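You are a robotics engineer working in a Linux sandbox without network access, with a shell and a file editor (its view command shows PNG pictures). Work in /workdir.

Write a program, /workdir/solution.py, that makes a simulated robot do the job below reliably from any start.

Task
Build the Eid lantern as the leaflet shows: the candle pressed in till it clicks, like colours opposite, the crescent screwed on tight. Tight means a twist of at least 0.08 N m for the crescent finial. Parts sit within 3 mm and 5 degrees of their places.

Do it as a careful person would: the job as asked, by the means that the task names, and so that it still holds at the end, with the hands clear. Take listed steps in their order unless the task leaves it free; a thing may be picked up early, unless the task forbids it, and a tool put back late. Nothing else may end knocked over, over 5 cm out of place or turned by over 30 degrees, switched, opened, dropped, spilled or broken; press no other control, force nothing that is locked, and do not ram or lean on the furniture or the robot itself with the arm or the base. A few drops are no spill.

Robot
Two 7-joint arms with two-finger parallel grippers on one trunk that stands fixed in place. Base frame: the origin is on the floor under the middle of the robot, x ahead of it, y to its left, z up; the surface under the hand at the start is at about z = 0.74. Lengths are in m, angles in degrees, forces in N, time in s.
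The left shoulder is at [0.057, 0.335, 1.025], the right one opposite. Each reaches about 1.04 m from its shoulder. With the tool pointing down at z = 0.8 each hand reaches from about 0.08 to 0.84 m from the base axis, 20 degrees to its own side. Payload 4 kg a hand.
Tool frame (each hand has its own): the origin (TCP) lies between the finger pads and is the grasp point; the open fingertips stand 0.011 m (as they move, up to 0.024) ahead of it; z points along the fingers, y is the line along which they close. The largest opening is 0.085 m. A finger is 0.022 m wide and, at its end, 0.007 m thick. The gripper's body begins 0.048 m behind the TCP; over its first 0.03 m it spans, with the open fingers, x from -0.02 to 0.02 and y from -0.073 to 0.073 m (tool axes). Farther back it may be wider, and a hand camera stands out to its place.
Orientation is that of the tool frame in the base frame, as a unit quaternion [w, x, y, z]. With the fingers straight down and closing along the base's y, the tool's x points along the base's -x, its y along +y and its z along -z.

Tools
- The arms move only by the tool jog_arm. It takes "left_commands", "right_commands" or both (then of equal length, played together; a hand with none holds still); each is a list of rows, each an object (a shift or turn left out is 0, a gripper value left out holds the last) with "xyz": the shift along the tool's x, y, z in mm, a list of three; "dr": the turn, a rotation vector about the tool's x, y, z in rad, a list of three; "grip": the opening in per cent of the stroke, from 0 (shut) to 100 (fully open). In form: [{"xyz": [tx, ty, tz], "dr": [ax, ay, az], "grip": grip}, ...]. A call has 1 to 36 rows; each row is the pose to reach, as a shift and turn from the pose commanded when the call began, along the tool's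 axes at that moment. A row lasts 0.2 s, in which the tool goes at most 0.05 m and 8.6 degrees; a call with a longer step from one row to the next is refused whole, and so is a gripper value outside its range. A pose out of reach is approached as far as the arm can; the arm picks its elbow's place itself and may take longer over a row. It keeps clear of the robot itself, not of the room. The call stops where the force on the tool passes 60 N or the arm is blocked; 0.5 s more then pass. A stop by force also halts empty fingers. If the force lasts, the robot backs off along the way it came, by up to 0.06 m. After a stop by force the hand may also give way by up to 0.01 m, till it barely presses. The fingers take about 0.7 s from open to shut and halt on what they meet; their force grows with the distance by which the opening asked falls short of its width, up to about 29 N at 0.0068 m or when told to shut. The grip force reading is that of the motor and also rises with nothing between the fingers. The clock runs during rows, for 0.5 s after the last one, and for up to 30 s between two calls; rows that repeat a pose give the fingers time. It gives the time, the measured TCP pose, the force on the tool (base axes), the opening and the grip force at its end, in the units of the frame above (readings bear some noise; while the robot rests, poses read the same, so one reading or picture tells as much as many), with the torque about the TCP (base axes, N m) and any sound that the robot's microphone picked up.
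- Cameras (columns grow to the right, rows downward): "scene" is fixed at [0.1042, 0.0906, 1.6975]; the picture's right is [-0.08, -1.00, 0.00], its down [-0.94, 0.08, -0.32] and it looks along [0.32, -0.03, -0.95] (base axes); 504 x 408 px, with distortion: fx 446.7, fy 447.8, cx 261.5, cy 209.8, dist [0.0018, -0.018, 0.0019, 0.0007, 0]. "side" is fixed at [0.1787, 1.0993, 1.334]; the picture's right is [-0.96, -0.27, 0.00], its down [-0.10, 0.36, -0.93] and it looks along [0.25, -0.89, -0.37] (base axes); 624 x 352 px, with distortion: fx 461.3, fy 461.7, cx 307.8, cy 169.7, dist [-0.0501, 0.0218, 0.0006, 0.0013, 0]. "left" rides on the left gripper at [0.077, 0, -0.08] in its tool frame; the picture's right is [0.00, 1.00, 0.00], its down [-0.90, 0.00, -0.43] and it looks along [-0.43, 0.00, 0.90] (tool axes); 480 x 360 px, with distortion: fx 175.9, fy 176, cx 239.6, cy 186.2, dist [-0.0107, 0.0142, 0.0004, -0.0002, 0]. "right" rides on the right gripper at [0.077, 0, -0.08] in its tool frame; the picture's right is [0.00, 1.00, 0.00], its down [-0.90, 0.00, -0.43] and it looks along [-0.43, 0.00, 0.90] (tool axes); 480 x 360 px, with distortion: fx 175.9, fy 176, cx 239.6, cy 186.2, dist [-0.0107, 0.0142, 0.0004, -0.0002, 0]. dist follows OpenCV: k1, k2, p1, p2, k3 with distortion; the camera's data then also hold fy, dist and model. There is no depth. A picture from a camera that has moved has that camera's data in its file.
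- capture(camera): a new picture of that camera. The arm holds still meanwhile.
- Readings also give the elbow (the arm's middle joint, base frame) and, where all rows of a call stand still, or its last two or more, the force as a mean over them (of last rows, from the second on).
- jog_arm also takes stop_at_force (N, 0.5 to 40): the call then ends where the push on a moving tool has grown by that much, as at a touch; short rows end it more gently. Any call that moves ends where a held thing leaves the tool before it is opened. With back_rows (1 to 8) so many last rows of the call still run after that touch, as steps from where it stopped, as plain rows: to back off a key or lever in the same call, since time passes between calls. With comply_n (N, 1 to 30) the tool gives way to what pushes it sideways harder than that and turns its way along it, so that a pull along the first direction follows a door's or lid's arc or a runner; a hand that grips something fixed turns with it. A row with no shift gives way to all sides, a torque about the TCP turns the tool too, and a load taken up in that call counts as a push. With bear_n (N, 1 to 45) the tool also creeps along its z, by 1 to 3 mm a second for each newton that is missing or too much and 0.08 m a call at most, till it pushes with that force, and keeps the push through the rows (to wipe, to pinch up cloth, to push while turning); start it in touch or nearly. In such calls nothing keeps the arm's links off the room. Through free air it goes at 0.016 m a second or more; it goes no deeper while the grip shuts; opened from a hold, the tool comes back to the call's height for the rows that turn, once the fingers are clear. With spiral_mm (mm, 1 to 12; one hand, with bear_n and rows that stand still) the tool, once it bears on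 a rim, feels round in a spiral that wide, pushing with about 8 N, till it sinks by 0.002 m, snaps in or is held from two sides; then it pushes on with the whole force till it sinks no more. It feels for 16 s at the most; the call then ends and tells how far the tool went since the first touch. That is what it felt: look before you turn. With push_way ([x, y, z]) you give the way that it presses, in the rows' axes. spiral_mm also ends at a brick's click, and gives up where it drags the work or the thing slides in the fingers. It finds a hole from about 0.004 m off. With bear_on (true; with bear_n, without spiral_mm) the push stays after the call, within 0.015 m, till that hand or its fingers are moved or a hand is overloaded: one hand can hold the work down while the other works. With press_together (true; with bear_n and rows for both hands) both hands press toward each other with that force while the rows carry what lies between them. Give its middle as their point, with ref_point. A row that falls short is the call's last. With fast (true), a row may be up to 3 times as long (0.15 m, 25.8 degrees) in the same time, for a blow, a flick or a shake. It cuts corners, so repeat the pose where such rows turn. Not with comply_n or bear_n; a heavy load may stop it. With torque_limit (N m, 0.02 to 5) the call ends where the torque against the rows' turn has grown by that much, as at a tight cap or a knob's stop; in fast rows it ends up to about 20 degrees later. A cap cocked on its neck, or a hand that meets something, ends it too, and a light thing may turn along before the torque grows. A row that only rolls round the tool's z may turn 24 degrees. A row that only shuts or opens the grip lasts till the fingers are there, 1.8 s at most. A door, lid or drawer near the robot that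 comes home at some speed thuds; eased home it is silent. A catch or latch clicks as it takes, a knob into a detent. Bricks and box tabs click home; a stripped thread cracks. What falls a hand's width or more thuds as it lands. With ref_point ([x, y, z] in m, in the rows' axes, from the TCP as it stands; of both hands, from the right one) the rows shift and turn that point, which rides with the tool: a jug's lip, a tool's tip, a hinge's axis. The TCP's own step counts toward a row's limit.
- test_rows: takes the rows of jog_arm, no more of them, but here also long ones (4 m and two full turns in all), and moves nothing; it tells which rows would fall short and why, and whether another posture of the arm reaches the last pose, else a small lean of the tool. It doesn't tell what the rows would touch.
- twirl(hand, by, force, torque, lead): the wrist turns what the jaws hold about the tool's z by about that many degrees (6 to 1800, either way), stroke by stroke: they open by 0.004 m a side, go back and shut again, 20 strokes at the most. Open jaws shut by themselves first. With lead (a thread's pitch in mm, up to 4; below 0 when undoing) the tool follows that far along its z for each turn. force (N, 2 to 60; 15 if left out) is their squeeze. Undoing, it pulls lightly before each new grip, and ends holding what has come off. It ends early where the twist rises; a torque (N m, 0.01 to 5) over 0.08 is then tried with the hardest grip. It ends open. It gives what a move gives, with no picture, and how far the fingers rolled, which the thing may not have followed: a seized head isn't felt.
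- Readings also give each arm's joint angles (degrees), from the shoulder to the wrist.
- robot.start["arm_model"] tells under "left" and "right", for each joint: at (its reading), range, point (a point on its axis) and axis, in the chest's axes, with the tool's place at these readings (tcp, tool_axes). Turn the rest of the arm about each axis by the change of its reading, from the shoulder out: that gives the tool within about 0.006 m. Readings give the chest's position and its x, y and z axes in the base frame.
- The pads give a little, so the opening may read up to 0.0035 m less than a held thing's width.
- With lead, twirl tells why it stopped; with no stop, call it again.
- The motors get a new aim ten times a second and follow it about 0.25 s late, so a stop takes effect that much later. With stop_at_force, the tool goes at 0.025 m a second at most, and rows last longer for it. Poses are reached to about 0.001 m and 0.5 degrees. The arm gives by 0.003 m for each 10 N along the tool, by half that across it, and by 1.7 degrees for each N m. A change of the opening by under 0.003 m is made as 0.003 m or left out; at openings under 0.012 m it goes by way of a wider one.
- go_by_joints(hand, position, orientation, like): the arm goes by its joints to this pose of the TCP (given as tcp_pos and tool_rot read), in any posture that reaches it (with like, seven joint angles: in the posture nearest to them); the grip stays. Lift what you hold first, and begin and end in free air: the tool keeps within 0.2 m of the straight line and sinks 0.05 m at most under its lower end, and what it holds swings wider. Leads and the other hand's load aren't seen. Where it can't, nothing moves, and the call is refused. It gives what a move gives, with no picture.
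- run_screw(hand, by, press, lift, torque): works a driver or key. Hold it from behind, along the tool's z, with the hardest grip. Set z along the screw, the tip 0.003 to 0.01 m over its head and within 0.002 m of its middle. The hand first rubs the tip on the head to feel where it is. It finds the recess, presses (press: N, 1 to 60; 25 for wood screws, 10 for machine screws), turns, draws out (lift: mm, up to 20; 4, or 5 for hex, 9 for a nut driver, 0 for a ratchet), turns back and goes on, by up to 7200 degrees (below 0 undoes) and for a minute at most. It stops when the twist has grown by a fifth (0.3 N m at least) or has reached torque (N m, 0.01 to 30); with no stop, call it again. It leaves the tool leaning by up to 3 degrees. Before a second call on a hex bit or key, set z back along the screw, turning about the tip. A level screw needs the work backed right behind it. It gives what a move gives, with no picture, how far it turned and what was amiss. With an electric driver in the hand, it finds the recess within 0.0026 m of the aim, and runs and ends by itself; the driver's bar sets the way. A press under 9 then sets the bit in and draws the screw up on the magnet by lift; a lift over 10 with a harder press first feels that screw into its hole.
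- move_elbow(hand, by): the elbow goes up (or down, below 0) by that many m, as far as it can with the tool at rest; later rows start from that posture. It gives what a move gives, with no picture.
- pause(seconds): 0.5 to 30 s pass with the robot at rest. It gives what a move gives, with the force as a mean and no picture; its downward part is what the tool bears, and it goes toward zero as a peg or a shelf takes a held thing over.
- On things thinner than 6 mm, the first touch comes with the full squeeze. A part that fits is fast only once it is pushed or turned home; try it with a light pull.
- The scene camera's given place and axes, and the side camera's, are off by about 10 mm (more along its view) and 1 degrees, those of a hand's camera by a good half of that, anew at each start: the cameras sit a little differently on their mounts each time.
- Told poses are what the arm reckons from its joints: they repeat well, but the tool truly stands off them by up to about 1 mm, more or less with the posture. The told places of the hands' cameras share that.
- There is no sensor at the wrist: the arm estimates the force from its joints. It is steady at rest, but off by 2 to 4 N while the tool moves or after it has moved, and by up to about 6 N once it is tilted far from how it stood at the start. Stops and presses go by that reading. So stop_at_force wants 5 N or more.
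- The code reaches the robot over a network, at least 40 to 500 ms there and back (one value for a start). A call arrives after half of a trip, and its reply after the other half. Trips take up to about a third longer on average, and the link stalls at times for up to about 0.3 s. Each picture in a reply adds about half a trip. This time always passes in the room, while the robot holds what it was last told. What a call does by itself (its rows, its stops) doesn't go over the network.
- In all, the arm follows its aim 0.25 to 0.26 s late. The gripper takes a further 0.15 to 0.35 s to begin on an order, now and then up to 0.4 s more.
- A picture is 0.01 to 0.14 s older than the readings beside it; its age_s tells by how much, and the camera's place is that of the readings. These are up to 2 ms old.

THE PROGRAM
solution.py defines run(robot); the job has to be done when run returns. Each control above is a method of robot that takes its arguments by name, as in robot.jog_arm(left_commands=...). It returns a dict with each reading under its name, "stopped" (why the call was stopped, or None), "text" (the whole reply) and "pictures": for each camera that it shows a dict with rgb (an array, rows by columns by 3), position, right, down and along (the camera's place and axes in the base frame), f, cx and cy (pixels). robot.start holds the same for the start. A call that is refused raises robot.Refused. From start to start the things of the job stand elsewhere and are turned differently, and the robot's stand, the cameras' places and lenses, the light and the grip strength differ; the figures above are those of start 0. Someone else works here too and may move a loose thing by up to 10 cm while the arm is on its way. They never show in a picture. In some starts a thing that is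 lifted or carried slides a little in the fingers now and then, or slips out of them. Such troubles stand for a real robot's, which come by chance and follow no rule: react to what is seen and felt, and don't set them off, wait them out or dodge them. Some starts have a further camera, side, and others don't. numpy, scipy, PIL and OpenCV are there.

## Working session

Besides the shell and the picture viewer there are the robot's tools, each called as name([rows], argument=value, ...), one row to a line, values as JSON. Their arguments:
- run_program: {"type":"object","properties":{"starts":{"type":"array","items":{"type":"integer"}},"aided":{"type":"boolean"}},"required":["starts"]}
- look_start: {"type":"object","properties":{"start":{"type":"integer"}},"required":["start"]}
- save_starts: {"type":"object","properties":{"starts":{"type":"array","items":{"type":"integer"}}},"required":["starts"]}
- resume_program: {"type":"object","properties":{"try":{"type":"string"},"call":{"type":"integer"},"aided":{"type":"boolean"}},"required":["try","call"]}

Start 0 reads:
time: 0.0
left_tcp_pos: [0.4686, 0.2746, 1.0827]
left_tool_rot: [0.001, 0.0, 1.0, 0.001]
left_contact_force: [0.0, 0.0, 0.0]
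left_torque: [0.0, 0.0, 0.0]
left_opening: 0.0853
left_finger_force: 0.0
left_joint angles: [-30.9, 22.5, -57.4, 82.3, 18.9, 85.3, 154.0]
left_elbow: [0.189, 0.4169, 1.4161]
right_tcp_pos: [0.4191, -0.1896, 1.0686]
right_tool_rot: [0.001, -0.001, 1.0, 0.001]
right_contact_force: [0.0, 0.0, 0.0]
right_torque: [0.0, 0.0, 0.0]
right_opening: 0.0853
right_finger_force: 0.1
right_joint angles: [-16.0, 15.9, -48.8, 89.5, 12.1, 80.0, 146.3]
right_elbow: [0.164, -0.3679, 1.4311]
chest position: [0.0001, -0.0001, 1.0248]
chest axes: [[1.0, 0.0004, 0.0], [-0.0004, 1.0, 0.0], [0.0, 0.0, 1.0]]
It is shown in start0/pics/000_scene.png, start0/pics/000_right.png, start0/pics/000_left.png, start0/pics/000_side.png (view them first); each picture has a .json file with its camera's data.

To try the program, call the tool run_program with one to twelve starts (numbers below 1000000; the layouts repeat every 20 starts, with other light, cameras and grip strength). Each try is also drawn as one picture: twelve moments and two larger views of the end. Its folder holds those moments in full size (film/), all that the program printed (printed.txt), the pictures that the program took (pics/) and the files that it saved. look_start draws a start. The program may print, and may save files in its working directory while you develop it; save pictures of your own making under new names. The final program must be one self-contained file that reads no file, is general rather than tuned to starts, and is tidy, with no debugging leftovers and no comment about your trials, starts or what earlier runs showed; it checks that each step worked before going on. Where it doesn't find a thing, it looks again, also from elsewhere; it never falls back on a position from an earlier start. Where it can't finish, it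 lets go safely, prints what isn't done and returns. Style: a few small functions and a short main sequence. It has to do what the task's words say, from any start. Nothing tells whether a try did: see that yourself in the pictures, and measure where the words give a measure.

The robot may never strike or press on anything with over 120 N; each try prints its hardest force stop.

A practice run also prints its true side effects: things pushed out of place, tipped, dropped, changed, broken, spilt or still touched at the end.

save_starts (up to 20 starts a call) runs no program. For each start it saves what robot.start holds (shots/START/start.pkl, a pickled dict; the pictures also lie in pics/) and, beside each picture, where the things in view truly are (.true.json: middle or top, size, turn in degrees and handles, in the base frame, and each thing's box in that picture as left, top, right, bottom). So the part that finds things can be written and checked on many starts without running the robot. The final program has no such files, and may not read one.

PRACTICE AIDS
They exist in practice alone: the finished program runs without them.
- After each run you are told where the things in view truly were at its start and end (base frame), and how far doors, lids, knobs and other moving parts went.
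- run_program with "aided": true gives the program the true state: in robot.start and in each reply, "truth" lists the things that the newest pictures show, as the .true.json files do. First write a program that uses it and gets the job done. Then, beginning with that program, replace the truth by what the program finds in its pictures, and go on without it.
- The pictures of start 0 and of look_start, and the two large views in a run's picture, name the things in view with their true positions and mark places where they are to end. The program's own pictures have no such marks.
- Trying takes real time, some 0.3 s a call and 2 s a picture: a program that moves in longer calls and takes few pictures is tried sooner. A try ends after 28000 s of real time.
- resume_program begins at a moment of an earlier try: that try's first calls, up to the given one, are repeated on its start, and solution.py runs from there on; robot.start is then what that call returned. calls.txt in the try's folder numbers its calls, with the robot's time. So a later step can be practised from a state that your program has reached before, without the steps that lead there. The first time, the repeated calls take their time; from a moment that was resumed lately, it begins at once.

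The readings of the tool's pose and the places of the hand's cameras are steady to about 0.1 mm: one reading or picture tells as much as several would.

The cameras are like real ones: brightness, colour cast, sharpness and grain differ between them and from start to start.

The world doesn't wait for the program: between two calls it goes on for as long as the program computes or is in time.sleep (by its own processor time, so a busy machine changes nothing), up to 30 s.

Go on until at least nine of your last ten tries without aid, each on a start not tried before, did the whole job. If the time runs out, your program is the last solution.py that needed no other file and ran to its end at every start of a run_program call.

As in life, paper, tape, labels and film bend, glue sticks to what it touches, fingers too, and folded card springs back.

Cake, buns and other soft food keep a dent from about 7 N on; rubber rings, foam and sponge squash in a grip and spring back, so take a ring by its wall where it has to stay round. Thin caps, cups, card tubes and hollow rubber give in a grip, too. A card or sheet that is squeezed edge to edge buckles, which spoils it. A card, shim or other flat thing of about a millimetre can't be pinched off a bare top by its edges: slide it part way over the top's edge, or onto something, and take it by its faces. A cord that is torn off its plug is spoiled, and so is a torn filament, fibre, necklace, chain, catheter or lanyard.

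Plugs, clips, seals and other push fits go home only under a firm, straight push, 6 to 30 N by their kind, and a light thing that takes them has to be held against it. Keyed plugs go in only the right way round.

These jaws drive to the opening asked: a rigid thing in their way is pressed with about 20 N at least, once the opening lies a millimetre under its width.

```bash
cd /workdir; ls -laR . | head -50; for f in start0/pics/*.json; do echo $f; cat $f; echo; done; nproc; free -g; python3 -V; pip list 2>/dev/null
```

```text
.:
total 16
drwxr-xr-x  4 agent agent 4096 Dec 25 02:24 .
drwxr-xr-x 22 root  root  4096 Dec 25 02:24 ..
drwxr-xr-x  2 agent agent 4096 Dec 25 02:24 pics
drwxr-xr-x  3 agent agent 4096 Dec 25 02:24 start0

./pics:
total 8
drwxr-xr-x 2 agent agent 4096 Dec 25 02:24 .
drwxr-xr-x 4 agent agent 4096 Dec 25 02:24 ..

./start0:
total 12
drwxr-xr-x 3 agent agent 4096 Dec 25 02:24 .
drwxr-xr-x 4 agent agent 4096 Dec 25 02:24 ..
drwxr-xr-x 2 agent agent 4096 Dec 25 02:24 pics

./start0/pics:
total 1132
drwxr-xr-x 2 agent agent   4096 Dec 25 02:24 .
drwxr-xr-x 3 agent agent   4096 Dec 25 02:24 ..
-rw-r--r-- 1 agent agent    274 Jan  1  1970 000_left.json
-rw-r--r-- 1 agent agent 267776 Jan  1  1970 000_left.png
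-rw-r--r-- 1 agent agent    273 Jan  1  1970 000_right.json
-rw-r--r-- 1 agent agent 243249 Jan  1  1970 000_right.png
-rw-r--r-- 1 agent agent    276 Jan  1  1970 000_scene.json
-rw-r--r-- 1 agent agent 308643 Jan  1  1970 000_scene.png
-rw-r--r-- 1 agent agent    275 Jan  1  1970 000_side.json
-rw-r--r-- 1 agent agent 304700 Jan  1  1970 000_side.png
start0/pics/000_left.json
{"position": [0.3916, 0.2745, 1.1627], "right": [-0.0018, 1.0, 0.0017], "down": [0.9022, 0.0008, 0.4313], "along": [0.4313, 0.0023, -0.9022], "f": 175.9, "cx": 239.6, "cy": 186.2, "fy": 176.0, "dist": [-0.0107, 0.0142, 0.0004, -0.0002, 0], "model": "radial", "age_s": 0.039}
start0/pics/000_right.json
{"position": [0.3426, -0.1897, 1.1476], "right": [-0.0028, 1.0, 0.0015], "down": [0.9017, 0.002, 0.4324], "along": [0.4324, 0.0025, -0.9017], "f": 175.9, "cx": 239.6, "cy": 186.2, "fy": 176.0, "dist": [-0.0107, 0.0142, 0.0004, -0.0002, 0], "model": "radial", "age_s": 0.02}
start0/pics/000_scene.json
{"position": [0.1042, 0.0906, 1.6975], "right": [-0.0821, -0.9966, 0.0], "down": [-0.9441, 0.0777, -0.3203], "along": [0.3192, -0.0263, -0.9473], "f": 446.7, "cx": 261.5, "cy": 209.8, "fy": 447.8, "dist": [0.0018, -0.018, 0.0019, 0.0007, 0], "model": "radial", "age_s": 0.067}
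start0/pics/000_side.json
{"position": [0.1787, 1.0993, 1.334], "right": [-0.9641, -0.2657, 0.0], "down": [-0.0991, 0.3595, -0.9279], "along": [0.2465, -0.8945, -0.373], "f": 461.3, "cx": 307.8, "cy": 169.7, "fy": 461.7, "dist": [-0.0501, 0.0218, 0.0006, 0.0013, 0], "model": "radial", "age_s": 0.082}
2
               total        used        free      shared  buff/cache   available
Mem:               3           0           3           0           0           3
Swap:              0           0           0
Python 3.13.15
```

View /workdir/start0/pics/000_scene.png

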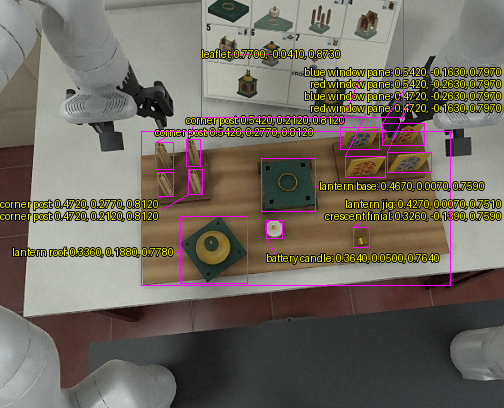

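View /workdir/start0/pics/000_right.png

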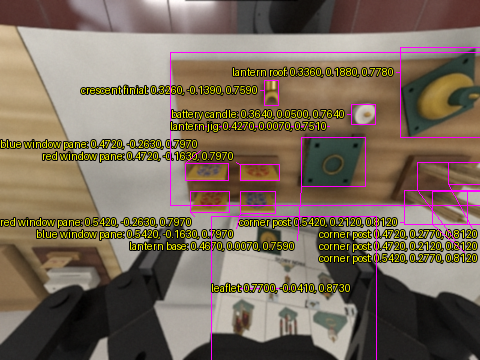

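View /workdir/start0/pics/000_left.png

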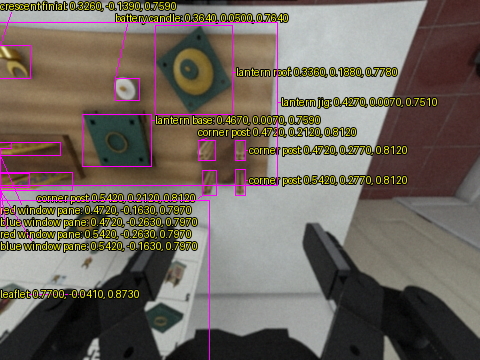

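View /workdir/start0/pics/000_side.png

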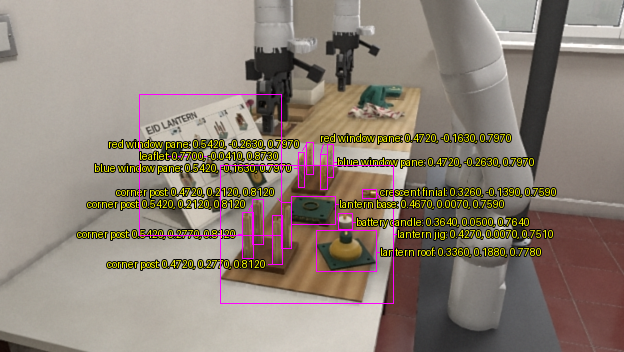

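save_starts(starts=[0,1,2,3,4,5,6,7,8,9,10,11,12,13,14,15,16,17,18,19])

```text
shots/0: start.pkl, pics/000_scene.true.json, pics/000_right.true.json, pics/000_left.true.json, pics/000_side.true.json
shots/1: start.pkl, pics/000_scene.true.json, pics/000_right.true.json, pics/000_left.true.json, pics/000_side.true.json
shots/2: start.pkl, pics/000_scene.true.json, pics/000_right.true.json, pics/000_left.true.json, pics/000_side.true.json
shots/3: start.pkl, pics/000_scene.true.json, pics/000_right.true.json, pics/000_left.true.json, pics/000_side.true.json
shots/4: start.pkl, pics/000_scene.true.json, pics/000_right.true.json, pics/000_left.true.json, pics/000_side.true.json
shots/5: start.pkl, pics/000_scene.true.json, pics/000_right.true.json, pics/000_left.true.json, pics/000_side.true.json
shots/6: start.pkl, pics/000_scene.true.json, pics/000_right.true.json, pics/000_left.true.json, pics/000_side.true.json
shots/7: start.pkl, pics/000_scene.true.json, pics/000_right.true.json, pics/000_left.true.json, pics/000_side.true.json
shots/8: start.pkl, pics/000_scene.true.json, pics/000_right.true.json, pics/000_left.true.json, pics/000_side.true.json
shots/9: start.pkl, pics/000_scene.true.json, pics/000_right.true.json, pics/000_left.true.json, pics/000_side.true.json
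shots/10: start.pkl, pics/000_scene.true.json, pics/000_right.true.json, pics/000_left.true.json, pics/000_side.true.json
shots/11: start.pkl, pics/000_scene.true.json, pics/000_right.true.json, pics/000_left.true.json, pics/000_side.true.json
shots/12: start.pkl, pics/000_scene.true.json, pics/000_right.true.json, pics/000_left.true.json, pics/000_side.true.json
shots/13: start.pkl, pics/000_scene.true.json, pics/000_right.true.json, pics/000_left.true.json, pics/000_side.true.json
shots/14: start.pkl, pics/000_scene.true.json, pics/000_right.true.json, pics/000_left.true.json, pics/000_side.true.json
shots/15: start.pkl, pics/000_scene.true.json, pics/000_right.true.json, pics/000_left.true.json, pics/000_side.true.json
shots/16: start.pkl, pics/000_scene.true.json, pics/000_right.true.json, pics/000_left.true.json, pics/000_side.true.json
shots/17: start.pkl, pics/000_scene.true.json, pics/000_right.true.json, pics/000_left.true.json, pics/000_side.true.json
shots/18: start.pkl, pics/000_scene.true.json, pics/000_right.true.json, pics/000_left.true.json, pics/000_side.true.json
shots/19: start.pkl, pics/000_scene.true.json, pics/000_right.true.json, pics/000_left.true.json, pics/000_side.true.json
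```

```bash
cd /workdir; ls shots/0 shots/0/pics; cat shots/0/pics/000_scene.true.json; python3 -c "
import pickle
d=pickle.load(open('shots/0/start.pkl','rb'))
for k,v in d.items():
    if k=='pictures':
        for c,p in v.items(): print(c,{a:(b if a!='rgb' else b.shape) for a,b in p.items()})
    else: print(k,repr(v))
import cv2,scipy,numpy,PIL
print(cv2.__version__,scipy.__version__,numpy.__version__,PIL.__version__)
"; python3 -c "import matplotlib"; which gcc g++ cc; python3 -c "help('modules')" 2>/dev/null | tail -80
```

```text
shots/0:
pics
start.pkl

shots/0/pics:
000_left.json
000_left.png
000_left.true.json
000_right.json
000_right.png
000_right.true.json
000_scene.json
000_scene.png
000_scene.true.json
000_side.json
000_side.png
000_side.true.json
{"time_s": 0.0, "things": [{"name": "corner post", "centre": [0.472, 0.277, 0.812], "size": [0.016, 0.016, 0.128], "yaw": -90.0, "tilt": 0, "foot_top_z": [0.748, 0.876], "box": [157, 172, 173, 196]}, {"name": "corner post", "centre": [0.472, 0.212, 0.812], "size": [0.016, 0.016, 0.128], "yaw": -90.0, "tilt": 0, "foot_top_z": [0.748, 0.876], "box": [188, 169, 202, 194]}, {"name": "corner post", "centre": [0.542, 0.277, 0.812], "size": [0.016, 0.016, 0.128], "yaw": -90.0, "tilt": 0, "foot_top_z": [0.748, 0.876], "box": [155, 142, 173, 169]}, {"name": "corner post", "centre": [0.542, 0.212, 0.812], "size": [0.016, 0.016, 0.128], "yaw": -90.0, "tilt": 0, "foot_top_z": [0.748, 0.876], "box": [186, 139, 200, 166]}, {"name": "red window pane", "centre": [0.472, -0.163, 0.797], "size": [0.072, 0.003, 0.102], "yaw": -90.0, "tilt": 0, "foot_top_z": [0.746, 0.848], "box": [345, 156, 385, 177]}, {"name": "blue window pane", "centre": [0.472, -0.263, 0.797], "size": [0.072, 0.003, 0.102], "yaw": -90.0, "tilt": 0, "foot_top_z":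 [0.746, 0.848], "box": [387, 152, 431, 172]}, {"name": "red window pane", "centre": [0.542, -0.263, 0.797], "size": [0.072, 0.003, 0.102], "yaw": -90.0, "tilt": 0, "foot_top_z": [0.746, 0.848], "box": [382, 123, 424, 145]}, {"name": "blue window pane", "centre": [0.542, -0.163, 0.797], "size": [0.072, 0.003, 0.102], "yaw": -90.0, "tilt": 0, "foot_top_z": [0.746, 0.848], "box": [340, 127, 379, 149]}, {"name": "lantern roof", "centre": [0.336, 0.188, 0.778], "size": [0.108, 0.108, 0.065], "yaw": 121.0, "tilt": 0, "foot_top_z": [0.746, 0.811], "box": [180, 216, 247, 283]}, {"name": "battery candle", "centre": [0.364, 0.05, 0.764], "size": [0.038, 0.038, 0.037], "yaw": 23.0, "tilt": 0, "foot_top_z": [0.746, 0.783], "box": [266, 220, 282, 238]}, {"name": "crescent finial", "centre": [0.326, -0.139, 0.759], "size": [0.028, 0.026, 0.038], "yaw": 94.0, "tilt": 90, "foot_top_z": [0.746, 0.772], "box": [353, 227, 369, 247]}, {"name": "lantern jig", "centre": [0.427, 0.007, 0.751], "size": [0.68, 0.31, 0.022], "yaw": -90.0, "tilt": 0, "foot_top_z": [0.74, 0.762], "box": [141, 131, 450, 285]}, {"name": "lantern base", "centre": [0.467, 0.007, 0.759], "size": [0.112, 0.112, 0.026], "yaw": -90.0, "tilt": 0, "foot_top_z": [0.746, 0.772], "box": [261, 158, 315, 211]}, {"name": "leaflet", "centre": [0.77, -0.041, 0.873], "size": [0.42, 0.193, 0.265], "yaw": -104.0, "tilt": 0, "foot_top_z": [0.74, 1.005], "box": [201, -5, 403, 117]}]}stopped None
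text 'time: 0.0\nleft_tcp_pos: [0.4686, 0.2746, 1.0827]\nleft_tool_rot: [0.001, 0.0, 1.0, 0.001]\nleft_contact_force: [0.0, 0.0, 0.0]\nleft_torque: [0.0, 0.0, 0.0]\nleft_opening: 0.0853\nleft_finger_force: 0.0\nleft_joint angles: [-30.9, 22.5, -57.4, 82.3, 18.9, 85.3, 154.0]\nleft_elbow: [0.189, 0.4169, 1.4161]\nright_tcp_pos: [0.4191, -0.1896, 1.0686]\nright_tool_rot: [0.001, -0.001, 1.0, 0.001]\nright_contact_force: [0.0, 0.0, 0.0]\nright_torque: [0.0, 0.0, 0.0]\nright_opening: 0.0853\nright_finger_force: 0.1\nright_joint angles: [-16.0, 15.9, -48.8, 89.5, 12.1, 80.0, 146.3]\nright_elbow: [0.164, -0.3679, 1.4311]\nchest position: [0.0001, -0.0001, 1.0248]\nchest axes: [[1.0, 0.0004, 0.0], [-0.0004, 1.0, 0.0], [0.0, 0.0, 1.0]]'
time 0.0
left_tcp_pos [0.4686, 0.2746, 1.0827]
left_tool_rot [0.001, 0.0, 1.0, 0.001]
left_contact_force [0.0, 0.0, 0.0]
left_torque [0.0, 0.0, 0.0]
left_opening 0.0853
left_finger_force 0.0
left_joint angles [-30.9, 22.5, -57.4, 82.3, 18.9, 85.3, 154.0]
left_elbow [0.189, 0.4169, 1.4161]
right_tcp_pos [0.4191, -0.1896, 1.0686]
right_tool_rot [0.001, -0.001, 1.0, 0.001]
right_contact_force [0.0, 0.0, 0.0]
right_torque [0.0, 0.0, 0.0]
right_opening 0.0853
right_finger_force 0.1
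right_joint angles [-16.0, 15.9, -48.8, 89.5, 12.1, 80.0, 146.3]
right_elbow [0.164, -0.3679, 1.4311]
chest position [0.0001, -0.0001, 1.0248]
chest axes [[1.0, 0.0004, 0.0], [-0.0004, 1.0, 0.0], [0.0, 0.0, 1.0]]
scene {'position': array([0.1042, 0.0906, 1.6975]), 'right': array([-0.0821, -0.9966,  0.    ]), 'down': array([-0.9441,  0.0777, -0.3203]), 'along': array([ 0.3192, -0.0263, -0.9473]), 'f': 446.7, 'cx': 261.5, 'cy': 209.8, 'fy': 447.8, 'dist': array([ 0.0018, -0.018 ,  0.0019,  0.0007,  0.    ]), 'model': 'radial', 'age_s': 0.067, 'rgb': (408, 504, 3)}
right {'position': array([ 0.3426, -0.1897,  1.1476]), 'right': array([-0.0028,  1.    ,  0.0015]), 'down': array([0.9017, 0.002 , 0.4324]), 'along': array([ 0.4324,  0.0025, -0.9017]), 'f': 175.9, 'cx': 239.6, 'cy': 186.2, 'fy': 176.0, 'dist': array([-0.0107,  0.0142,  0.0004, -0.0002,  0.    ]), 'model': 'radial', 'age_s': 0.02, 'rgb': (360, 480, 3)}
left {'position': array([0.3916, 0.2745, 1.1627]), 'right': array([-0.0018,  1.    ,  0.0017]), 'down': array([9.022e-01, 8.000e-04, 4.313e-01]), 'along': array([ 0.4313,  0.0023, -0.9022]), 'f': 175.9, 'cx': 239.6, 'cy': 186.2, 'fy': 176.0, 'dist': array([-0.0107,  0.0142,  0.0004, -0.0002,  0.    ]), 'model': 'radial', 'age_s': 0.039, 'rgb': (360, 480, 3)}
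side {'position': array([0.1787, 1.0993, 1.334 ]), 'right': array([-0.9641, -0.2657,  0.    ]), 'down': array([-0.0991,  0.3595, -0.9279]), 'along': array([ 0.2465, -0.8945, -0.373 ]), 'f': 461.3, 'cx': 307.8, 'cy': 169.7, 'fy': 461.7, 'dist': array([-0.0501,  0.0218,  0.0006,  0.0013,  0.    ]), 'model': 'radial', 'age_s': 0.082, 'rgb': (352, 624, 3)}
arm_model {'left': {'at': [-30.89, 22.49, -57.37, 82.32, 18.94, 85.33, 154.01], 'range': [[-175.0, 175.0], [-126.0, 126.0], [-175.0, 175.0], [2.0, 145.0], [-175.0, 175.0], [-117.0, 117.0], [-175.0, 175.0]], 'point': [[0.06, 0.33, -0.1284], [0.0572, 0.3346, 0.0], [0.123, 0.3814, 0.1944], [0.1896, 0.4172, 0.3908], [0.3739, 0.3208, 0.376], [0.4687, 0.2744, 0.3674], [0.4688, 0.2744, 0.1999]], 'axis': [[0.0, 0.0, -1.0], [-0.5134, 0.8581, 0.0], [0.3283, 0.1964, 0.9239], [0.3909, 0.8622, -0.3222], [0.8961, -0.4365, -0.081], [0.438, 0.899, 0.0014], [0.0009, 0.0011, -1.0]], 'slides': [False, False, False, False, False, False, False], 'tcp': [0.4689, 0.2745, 0.0579], 'tool_axes': [[-1.0, -0.0003, -0.0009], [-0.0003, 1.0, 0.0011], [0.0009, 0.0011, -1.0]]}, 'right': {'at': [-16.02, 15.9, -48.76, 89.46, 12.09, 80.0, 146.33], 'range': [[-175.0, 175.0], [-126.0, 126.0], [-175.0, 175.0], [2.0, 145.0], [-175.0, 175.0], [-117.0, 117.0], [-175.0, 175.0]], 'point': [[0.06, -0.33, -0.1284], [0.0585, -0.3352, 0.0], [0.1122, -0.3572, 0.2023], [0.1643, -0.3678, 0.406], [0.3318, -0.2484, 0.3715], [0.4185, -0.1903, 0.3534], [0.4187, -0.19, 0.1859]], 'axis': [[0.0, 0.0, 1.0], [0.2759, 0.9612, 0.0], [-0.2634, 0.0756, -0.9617], [-0.5132, 0.8331, 0.206], [-0.8193, -0.5471, 0.1716], [-0.5554, 0.8316, -0.0003], [-0.0019, -0.001, 1.0]], 'slides': [False, False, False, False, False, False, False], 'tcp': [0.419, -0.1899, 0.0439], 'tool_axes': [[-1.0, -0.0012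, -0.0019], [-0.0012, 1.0, 0.001], [0.0019, 0.001, -1.0]]}}
4.12.0 1.16.1 2.3.5 12.3.0
__future__          _string             fileinput           resource
__hello__           _strptime           fnmatch             rlcompleter
__phello__          _struct             fractions           robot_link
_abc                _suggestions        fsspec              runpy
_aix_support        _symtable           ftplib              sched
_android_support    _sysconfig          functools           scipy
_apple_support      _sysconfigdata__linux_x86_64-linux-gnu gc                  secrets
_ast                _testbuffer         genericpath         select
_asyncio            _testcapi           getopt              selectors
_bisect             _testclinic         getpass             shelve
_blake2             _testclinic_limited gettext             shlex
_bz2                _testexternalinspection glfw                shutil
_codecs             _testimportmultiple glob                signal
_codecs_cn          _testinternalcapi   graphlib            site
_codecs_hk          _testlimitedcapi    grp                 smtplib
_codecs_iso2022     _testmultiphase     gzip                socket
_codecs_jp          _testsinglephase    hashlib             socketserver
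_codecs_kr          _thread             heapq               sqlite3
_codecs_tw          _threading_local    hmac                sre_compile
_collections        _tokenize           html                sre_constants
_collections_abc    _tracemalloc        http                sre_parse
_colorize           _typing             idlelib             ssl
_compat_pickle      _uuid               imaplib             stat
_compression        _warnings           importlib           statistics
_contextvars        _weakref            importlib_resources string
_csv                _weakrefset         inspect             stringprep
_ctypes             _xxtestfuzz         io                  struct
_ctypes_test        _zoneinfo           ipaddress           subprocess
_curses             abc                 itertools           symtable
_curses_panel       absl                json                sys
_datetime           antigravity         keyword             sysconfig
_dbm                argparse            linecache           syslog
_decimal            array               locale              tabnanny
_elementtree        ast                 logging             tarfile
_functools          asyncio             lzma                tempfile
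_gdbm               atexit              mailbox             termios
_hashlib            base64              marshal             test
_heapq              bdb                 math                textwrap
_imp                binascii            mimetypes           this
_interpchannels     bisect              mmap                threading
_interpqueues       builtins            modulefinder        time
_interpreters       bz2                 mujoco              timeit
_io                 cProfile            multiprocessing     tkinter
_ios_support        calendar            netrc               token
_json               cmath               ntpath              tokenize
_locale             cmd                 nturl2path          tomllib
_lsprof             code                numbers             trace
_lzma               codecs              numpy               traceback
_markupbase         codeop              opcode              tracemalloc
_md5                collections         operator            tty
_multibytecodec     colorsys            optparse            turtle
_multiprocessing    compileall          os                  turtledemo
_opcode             concurrent          pathlib             types
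_opcode_metadata    configparser        pdb                 typing
_operator           contextlib          pickle              typing_extensions
_osx_support        contextvars         pickletools         unicodedata
_pickle             copy                pkgutil             unittest
_posixshmem         copyreg             platform            urllib
_posixsubprocess    csv                 plistlib            uuid
_py_abc             ctypes              poplib              venv
_pydatetime         curses              posix               warnings
_pydecimal          cv2                 posixpath           wave
_pyio               dataclasses         pprint              weakref
_pylong             datetime            profile             webbrowser
_pyrepl             dbm                 pstats              wsgiref
_queue              decimal             pty                 xml
_random             difflib             pwd                 xmlrpc
_sha1               dis                 py_compile          xxlimited
_sha2               doctest             pyclbr              xxlimited_35
_sha3               email               pydoc               xxsubtype
_signal             encodings           pydoc_data          zipapp
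_sitebuiltins       ensurepip           pyexpat             zipfile
_socket             enum                queue               zipimport
_sqlite3            errno               quopri              zipp
_sre                etils               random              zlib
_ssl                faulthandler        re                  zoneinfo

Enter any module name to get more help.  Or, type "modules spam" to search
for modules whose name or summary contain the string "spam".
Traceback (most recent call last):
  File "<string>", line 1, in <module>
    import matplotlib
ModuleNotFoundError: No module named 'matplotlib'
which: no gcc in (/usr/local/sbin:/usr/local/bin:/usr/sbin:/usr/bin:/sbin:/bin)
which: no g++ in (/usr/local/sbin:/usr/local/bin:/usr/sbin:/usr/bin:/sbin:/bin)
which: no cc in (/usr/local/sbin:/usr/local/bin:/usr/sbin:/usr/bin:/sbin:/bin)
```

```bash
cd /workdir; mkdir -p dev v; cat > dev/tab.py <<'E'
import json,pickle,numpy as np,cv2
ims=[]
for s in range(20):
    d=pickle.load(open(f'shots/{s}/start.pkl','rb'))
    t=json.load(open(f'shots/{s}/pics/000_scene.true.json'))['things']
    print('---',s,list(d['pictures']),d['left_tcp_pos'],d['right_tcp_pos'],d['chest position'],d['pictures']['scene']['position'],d['pictures']['scene']['f'],d['pictures']['scene']['rgb'].shape,d['pictures']['left']['f'],d['pictures']['left']['rgb'].shape)
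    if s<6:
      for x in t: print('  ',x['name'],x['centre'],x['size'],x['yaw'],x['tilt'])
    ims.append(cv2.resize(d['pictures']['scene']['rgb'],(504,408)))
for k in range(2):
    a=ims[k*10:k*10+10]+[np.zeros_like(ims[0])]*2
    cv2.imwrite(f'v/scenes{k}.png',np.vstack([np.hstack(a[i*4:i*4+4]) for i in range(3)])[:,:,::-1])
E
python3 dev/tab.py
```

```text
--- 0 ['scene', 'right', 'left', 'side'] [0.4686, 0.2746, 1.0827] [0.4191, -0.1896, 1.0686] [0.0001, -0.0001, 1.0248] [0.1042 0.0906 1.6975] 446.7 (408, 504, 3) 175.9 (360, 480, 3)
   corner post [0.472, 0.277, 0.812] [0.016, 0.016, 0.128] -90.0 0
   corner post [0.472, 0.212, 0.812] [0.016, 0.016, 0.128] -90.0 0
   corner post [0.542, 0.277, 0.812] [0.016, 0.016, 0.128] -90.0 0
   corner post [0.542, 0.212, 0.812] [0.016, 0.016, 0.128] -90.0 0
   red window pane [0.472, -0.163, 0.797] [0.072, 0.003, 0.102] -90.0 0
   blue window pane [0.472, -0.263, 0.797] [0.072, 0.003, 0.102] -90.0 0
   red window pane [0.542, -0.263, 0.797] [0.072, 0.003, 0.102] -90.0 0
   blue window pane [0.542, -0.163, 0.797] [0.072, 0.003, 0.102] -90.0 0
   lantern roof [0.336, 0.188, 0.778] [0.108, 0.108, 0.065] 121.0 0
   battery candle [0.364, 0.05, 0.764] [0.038, 0.038, 0.037] 23.0 0
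   crescent finial [0.326, -0.139, 0.759] [0.028, 0.026, 0.038] 94.0 90
   lantern jig [0.427, 0.007, 0.751] [0.68, 0.31, 0.022] -90.0 0
   lantern base [0.467, 0.007, 0.759] [0.112, 0.112, 0.026] -90.0 0
   leaflet [0.77, -0.041, 0.873] [0.42, 0.193, 0.265] -104.0 0
--- 1 ['scene', 'right', 'left', 'side'] [0.4432, 0.1231, 1.0796] [0.5589, -0.3105, 0.9949] [-0.0001, -0.0, 1.0249] [ 0.0682 -0.2327  1.6755] 429.1 (408, 504, 3) 175.9 (360, 480, 3)
   corner post [0.422, 0.177, 0.812] [0.016, 0.016, 0.128] -90.0 0
   corner post [0.422, 0.112, 0.812] [0.016, 0.016, 0.128] -90.0 0
   corner post [0.492, 0.177, 0.812] [0.016, 0.016, 0.128] -90.0 0
   corner post [0.492, 0.112, 0.812] [0.016, 0.016, 0.128] -90.0 0
   red window pane [0.422, -0.263, 0.797] [0.072, 0.003, 0.102] -90.0 0
   blue window pane [0.422, -0.363, 0.797] [0.072, 0.003, 0.102] -90.0 0
   red window pane [0.492, -0.363, 0.797] [0.072, 0.003, 0.102] -90.0 0
   blue window pane [0.492, -0.263, 0.797] [0.072, 0.003, 0.102] -90.0 0
   lantern roof [0.281, 0.06, 0.778] [0.108, 0.108, 0.065] 86.0 0
   battery candle [0.26, -0.284, 0.764] [0.038, 0.038, 0.037] -62.0 0
   crescent finial [0.268, -0.149, 0.759] [0.028, 0.026, 0.038] 16.0 90
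   leaflet [0.698, -0.105, 0.873] [0.42, 0.193, 0.265] -102.0 0
   lantern base [0.417, -0.093, 0.759] [0.112, 0.112, 0.026] -90.0 0
   lantern jig [0.377, -0.093, 0.751] [0.68, 0.31, 0.022] -90.0 0
--- 2 ['scene', 'right', 'left', 'side'] [0.476, 0.2625, 1.0546] [0.4968, -0.221, 1.0112] [0.0, -0.0001, 1.0248] [ 0.1655 -0.1372  1.7825] 457.2 (408, 504, 3) 175.9 (360, 480, 3)
   corner post [0.472, 0.227, 0.812] [0.016, 0.016, 0.128] -90.0 0
   corner post [0.472, 0.162, 0.812] [0.016, 0.016, 0.128] -90.0 0
   corner post [0.542, 0.227, 0.812] [0.016, 0.016, 0.128] -90.0 0
   corner post [0.542, 0.162, 0.812] [0.016, 0.016, 0.128] -90.0 0
   red window pane [0.472, -0.213, 0.797] [0.072, 0.003, 0.102] -90.0 0
   blue window pane [0.472, -0.313, 0.797] [0.072, 0.003, 0.102] -90.0 0
   red window pane [0.542, -0.313, 0.797] [0.072, 0.003, 0.102] -90.0 0
   blue window pane [0.542, -0.213, 0.797] [0.072, 0.003, 0.102] -90.0 0
   lantern roof [0.293, 0.202, 0.778] [0.108, 0.108, 0.065] -82.0 0
   battery candle [0.306, -0.332, 0.764] [0.038, 0.038, 0.037] 70.0 0
   crescent finial [0.339, 0.014, 0.759] [0.028, 0.026, 0.038] 19.0 90
   lantern base [0.467, -0.043, 0.759] [0.112, 0.112, 0.026] -90.0 0
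   lantern jig [0.427, -0.043, 0.751] [0.68, 0.31, 0.022] -90.0 0
   leaflet [0.766, -0.025, 0.873] [0.42, 0.193, 0.265] -105.0 0
--- 3 ['scene', 'right', 'left', 'side'] [0.4467, 0.3097, 1.0359] [0.4436, -0.1192, 1.061] [-0.0, 0.0, 1.0248] [ 0.6244 -0.0807  1.7399] 385.0 (408, 504, 3) 175.9 (360, 480, 3)
   corner post [0.522, 0.327, 0.812] [0.016, 0.016, 0.128] -90.0 0
   corner post [0.522, 0.262, 0.812] [0.016, 0.016, 0.128] -90.0 0
   corner post [0.592, 0.327, 0.812] [0.016, 0.016, 0.128] -90.0 0
   corner post [0.592, 0.262, 0.812] [0.016, 0.016, 0.128] -90.0 0
   red window pane [0.522, -0.113, 0.797] [0.072, 0.003, 0.102] -90.0 0
   blue window pane [0.522, -0.213, 0.797] [0.072, 0.003, 0.102] -90.0 0
   red window pane [0.592, -0.213, 0.797] [0.072, 0.003, 0.102] -90.0 0
   blue window pane [0.592, -0.113, 0.797] [0.072, 0.003, 0.102] -90.0 0
   lantern roof [0.396, 0.299, 0.778] [0.108, 0.108, 0.065] -76.0 0
   battery candle [0.459, -0.21, 0.764] [0.038, 0.038, 0.037] 35.0 0
   crescent finial [0.361, 0.136, 0.759] [0.028, 0.026, 0.038] -106.0 90
   lantern jig [0.477, 0.057, 0.751] [0.68, 0.31, 0.022] -90.0 0
   lantern base [0.517, 0.057, 0.759] [0.112, 0.112, 0.026] -90.0 0
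   leaflet [0.799, -0.038, 0.873] [0.42, 0.193, 0.265] -99.0 0
--- 4 ['scene', 'right', 'left', 'side'] [0.4718, 0.2696, 1.0284] [0.448, -0.1039, 1.0608] [-0.0001, 0.0001, 1.0246] [ 0.5856 -0.2056  2.0494] 562.1 (408, 504, 3) 175.9 (360, 480, 3)
   corner post [0.472, 0.327, 0.812] [0.016, 0.016, 0.128] -90.0 0
   corner post [0.472, 0.262, 0.812] [0.016, 0.016, 0.128] -90.0 0
   corner post [0.542, 0.327, 0.812] [0.016, 0.016, 0.128] -90.0 0
   corner post [0.542, 0.262, 0.812] [0.016, 0.016, 0.128] -90.0 0
   red window pane [0.472, -0.113, 0.797] [0.072, 0.003, 0.102] -90.0 0
   blue window pane [0.472, -0.213, 0.797] [0.072, 0.003, 0.102] -90.0 0
   red window pane [0.542, -0.213, 0.797] [0.072, 0.003, 0.102] -90.0 0
   blue window pane [0.542, -0.113, 0.797] [0.072, 0.003, 0.102] -90.0 0
   lantern roof [0.387, 0.293, 0.778] [0.108, 0.108, 0.065] -96.0 0
   battery candle [0.346, -0.24, 0.764] [0.038, 0.038, 0.037] -22.0 0
   crescent finial [0.328, -0.161, 0.759] [0.028, 0.026, 0.038] 57.0 90
   lantern base [0.467, 0.057, 0.759] [0.112, 0.112, 0.026] -90.0 0
   lantern jig [0.427, 0.057, 0.751] [0.68, 0.31, 0.022] -90.0 0
   leaflet [0.769, 0.104, 0.873] [0.42, 0.193, 0.265] -70.0 0
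--- 5 ['scene', 'right', 'left', 'side'] [0.5073, 0.1949, 0.9906] [0.5282, -0.3401, 1.0094] [0.0002, 0.0001, 1.0248] [ 0.2225 -0.1019  1.7112] 461.1 (408, 504, 3) 175.9 (360, 480, 3)
   corner post [0.522, 0.177, 0.812] [0.016, 0.016, 0.128] -90.0 0
   corner post [0.522, 0.112, 0.812] [0.016, 0.016, 0.128] -90.0 0
   corner post [0.592, 0.177, 0.812] [0.016, 0.016, 0.128] -90.0 0
   corner post [0.592, 0.112, 0.812] [0.016, 0.016, 0.128] -90.0 0
   red window pane [0.522, -0.263, 0.797] [0.072, 0.003, 0.102] -90.0 0
   blue window pane [0.522, -0.363, 0.797] [0.072, 0.003, 0.102] -90.0 0
   red window pane [0.592, -0.363, 0.797] [0.072, 0.003, 0.102] -90.0 0
   blue window pane [0.592, -0.263, 0.797] [0.072, 0.003, 0.102] -90.0 0
   lantern roof [0.39, 0.083, 0.778] [0.108, 0.108, 0.065] 89.0 0
   battery candle [0.481, -0.273, 0.764] [0.038, 0.038, 0.037] -134.0 0
   crescent finial [0.348, -0.078, 0.759] [0.028, 0.026, 0.038] -139.0 90
   lantern jig [0.477, -0.093, 0.751] [0.68, 0.31, 0.022] -90.0 0
   lantern base [0.517, -0.093, 0.759] [0.112, 0.112, 0.026] -90.0 0
   leaflet [0.805, -0.122, 0.873] [0.42, 0.193, 0.265] -85.0 0
--- 6 ['scene', 'right', 'left', 'side'] [0.4878, 0.239, 1.0396] [0.5022, -0.2077, 1.0471] [0.0002, 0.0001, 1.0248] [ 0.1602 -0.1214  1.6949] 491.5 (408, 504, 3) 175.9 (360, 480, 3)
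--- 7 ['scene', 'right', 'left', 'side'] [0.5163, 0.1704, 0.9881] [0.4828, -0.2503, 1.0242] [-0.0001, -0.0001, 1.0246] [0.5925 0.0826 1.7773] 377.1 (408, 504, 3) 175.9 (360, 480, 3)
--- 8 ['scene', 'right', 'left', 'side'] [0.5467, 0.292, 1.0052] [0.4301, -0.1621, 1.0607] [0.0, -0.0001, 1.0249] [0.1843 0.0328 1.7361] 450.8 (408, 504, 3) 175.9 (360, 480, 3)
--- 9 ['scene', 'right', 'left', 'side'] [0.4704, 0.2728, 1.0152] [0.5057, -0.2002, 0.9976] [0.0002, -0.0, 1.0249] [0.7427 0.0945 1.7062] 468.0 (408, 504, 3) 175.9 (360, 480, 3)
--- 10 ['scene', 'right', 'left', 'side'] [0.5449, 0.4829, 0.9888] [0.4546, -0.0685, 1.034] [-0.0001, -0.0, 1.0247] [0.0394 0.1892 1.761 ] 491.3 (408, 504, 3) 175.9 (360, 480, 3)
--- 11 ['scene', 'right', 'left', 'side'] [0.4841, 0.2474, 1.0148] [0.5087, -0.1926, 1.0347] [0.0, -0.0001, 1.0247] [ 0.0832 -0.0672  1.7376] 500.1 (408, 504, 3) 175.9 (360, 480, 3)
--- 12 ['scene', 'right', 'left', 'side'] [0.5209, 0.3492, 0.9885] [0.516, -0.1692, 1.0192] [0.0001, 0.0001, 1.0248] [0.1102 0.0281 1.7401] 423.6 (408, 504, 3) 175.9 (360, 480, 3)
--- 13 ['scene', 'right', 'left', 'side'] [0.5137, 0.307, 1.0345] [0.4379, -0.141, 1.0584] [0.0001, 0.0001, 1.0247] [ 0.0495 -0.0898  1.7014] 475.2 (408, 504, 3) 175.9 (360, 480, 3)
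--- 14 ['scene', 'right', 'left', 'side'] [0.503, 0.205, 1.0311] [0.5331, -0.2928, 1.0076] [0.0001, 0.0, 1.0247] [ 0.1174 -0.1287  1.6922] 458.2 (408, 504, 3) 175.9 (360, 480, 3)
--- 15 ['scene', 'right', 'left', 'side'] [0.4953, 0.2237, 1.0424] [0.4497, -0.0962, 1.0869] [0.0, -0.0001, 1.0248] [ 0.2124 -0.0413  1.7396] 486.3 (408, 504, 3) 175.9 (360, 480, 3)
--- 16 ['scene', 'right', 'left', 'side'] [0.4116, 0.2048, 1.0959] [0.5268, -0.1323, 1.0216] [-0.0002, -0.0001, 1.0249] [ 0.1759 -0.1963  1.6863] 436.7 (408, 504, 3) 175.9 (360, 480, 3)
--- 17 ['scene', 'right', 'left', 'side'] [0.4612, 0.3452, 1.0543] [0.4559, -0.0617, 1.0103] [0.0001, 0.0001, 1.0249] [0.1257 0.0467 1.7344] 491.7 (408, 504, 3) 175.9 (360, 480, 3)
--- 18 ['scene', 'right', 'left', 'side'] [0.4369, 0.1433, 1.0649] [0.4308, -0.1607, 1.0653] [-0.0, 0.0, 1.0249] [ 0.2258 -0.0926  1.7615] 443.0 (408, 504, 3) 175.9 (360, 480, 3)
--- 19 ['scene', 'right', 'left', 'side'] [0.4629, 0.2849, 1.0596] [0.5048, -0.2016, 1.0121] [-0.0001, -0.0001, 1.0247] [ 0.5698 -0.082   1.7779] 334.0 (408, 504, 3) 175.9 (360, 480, 3)
```

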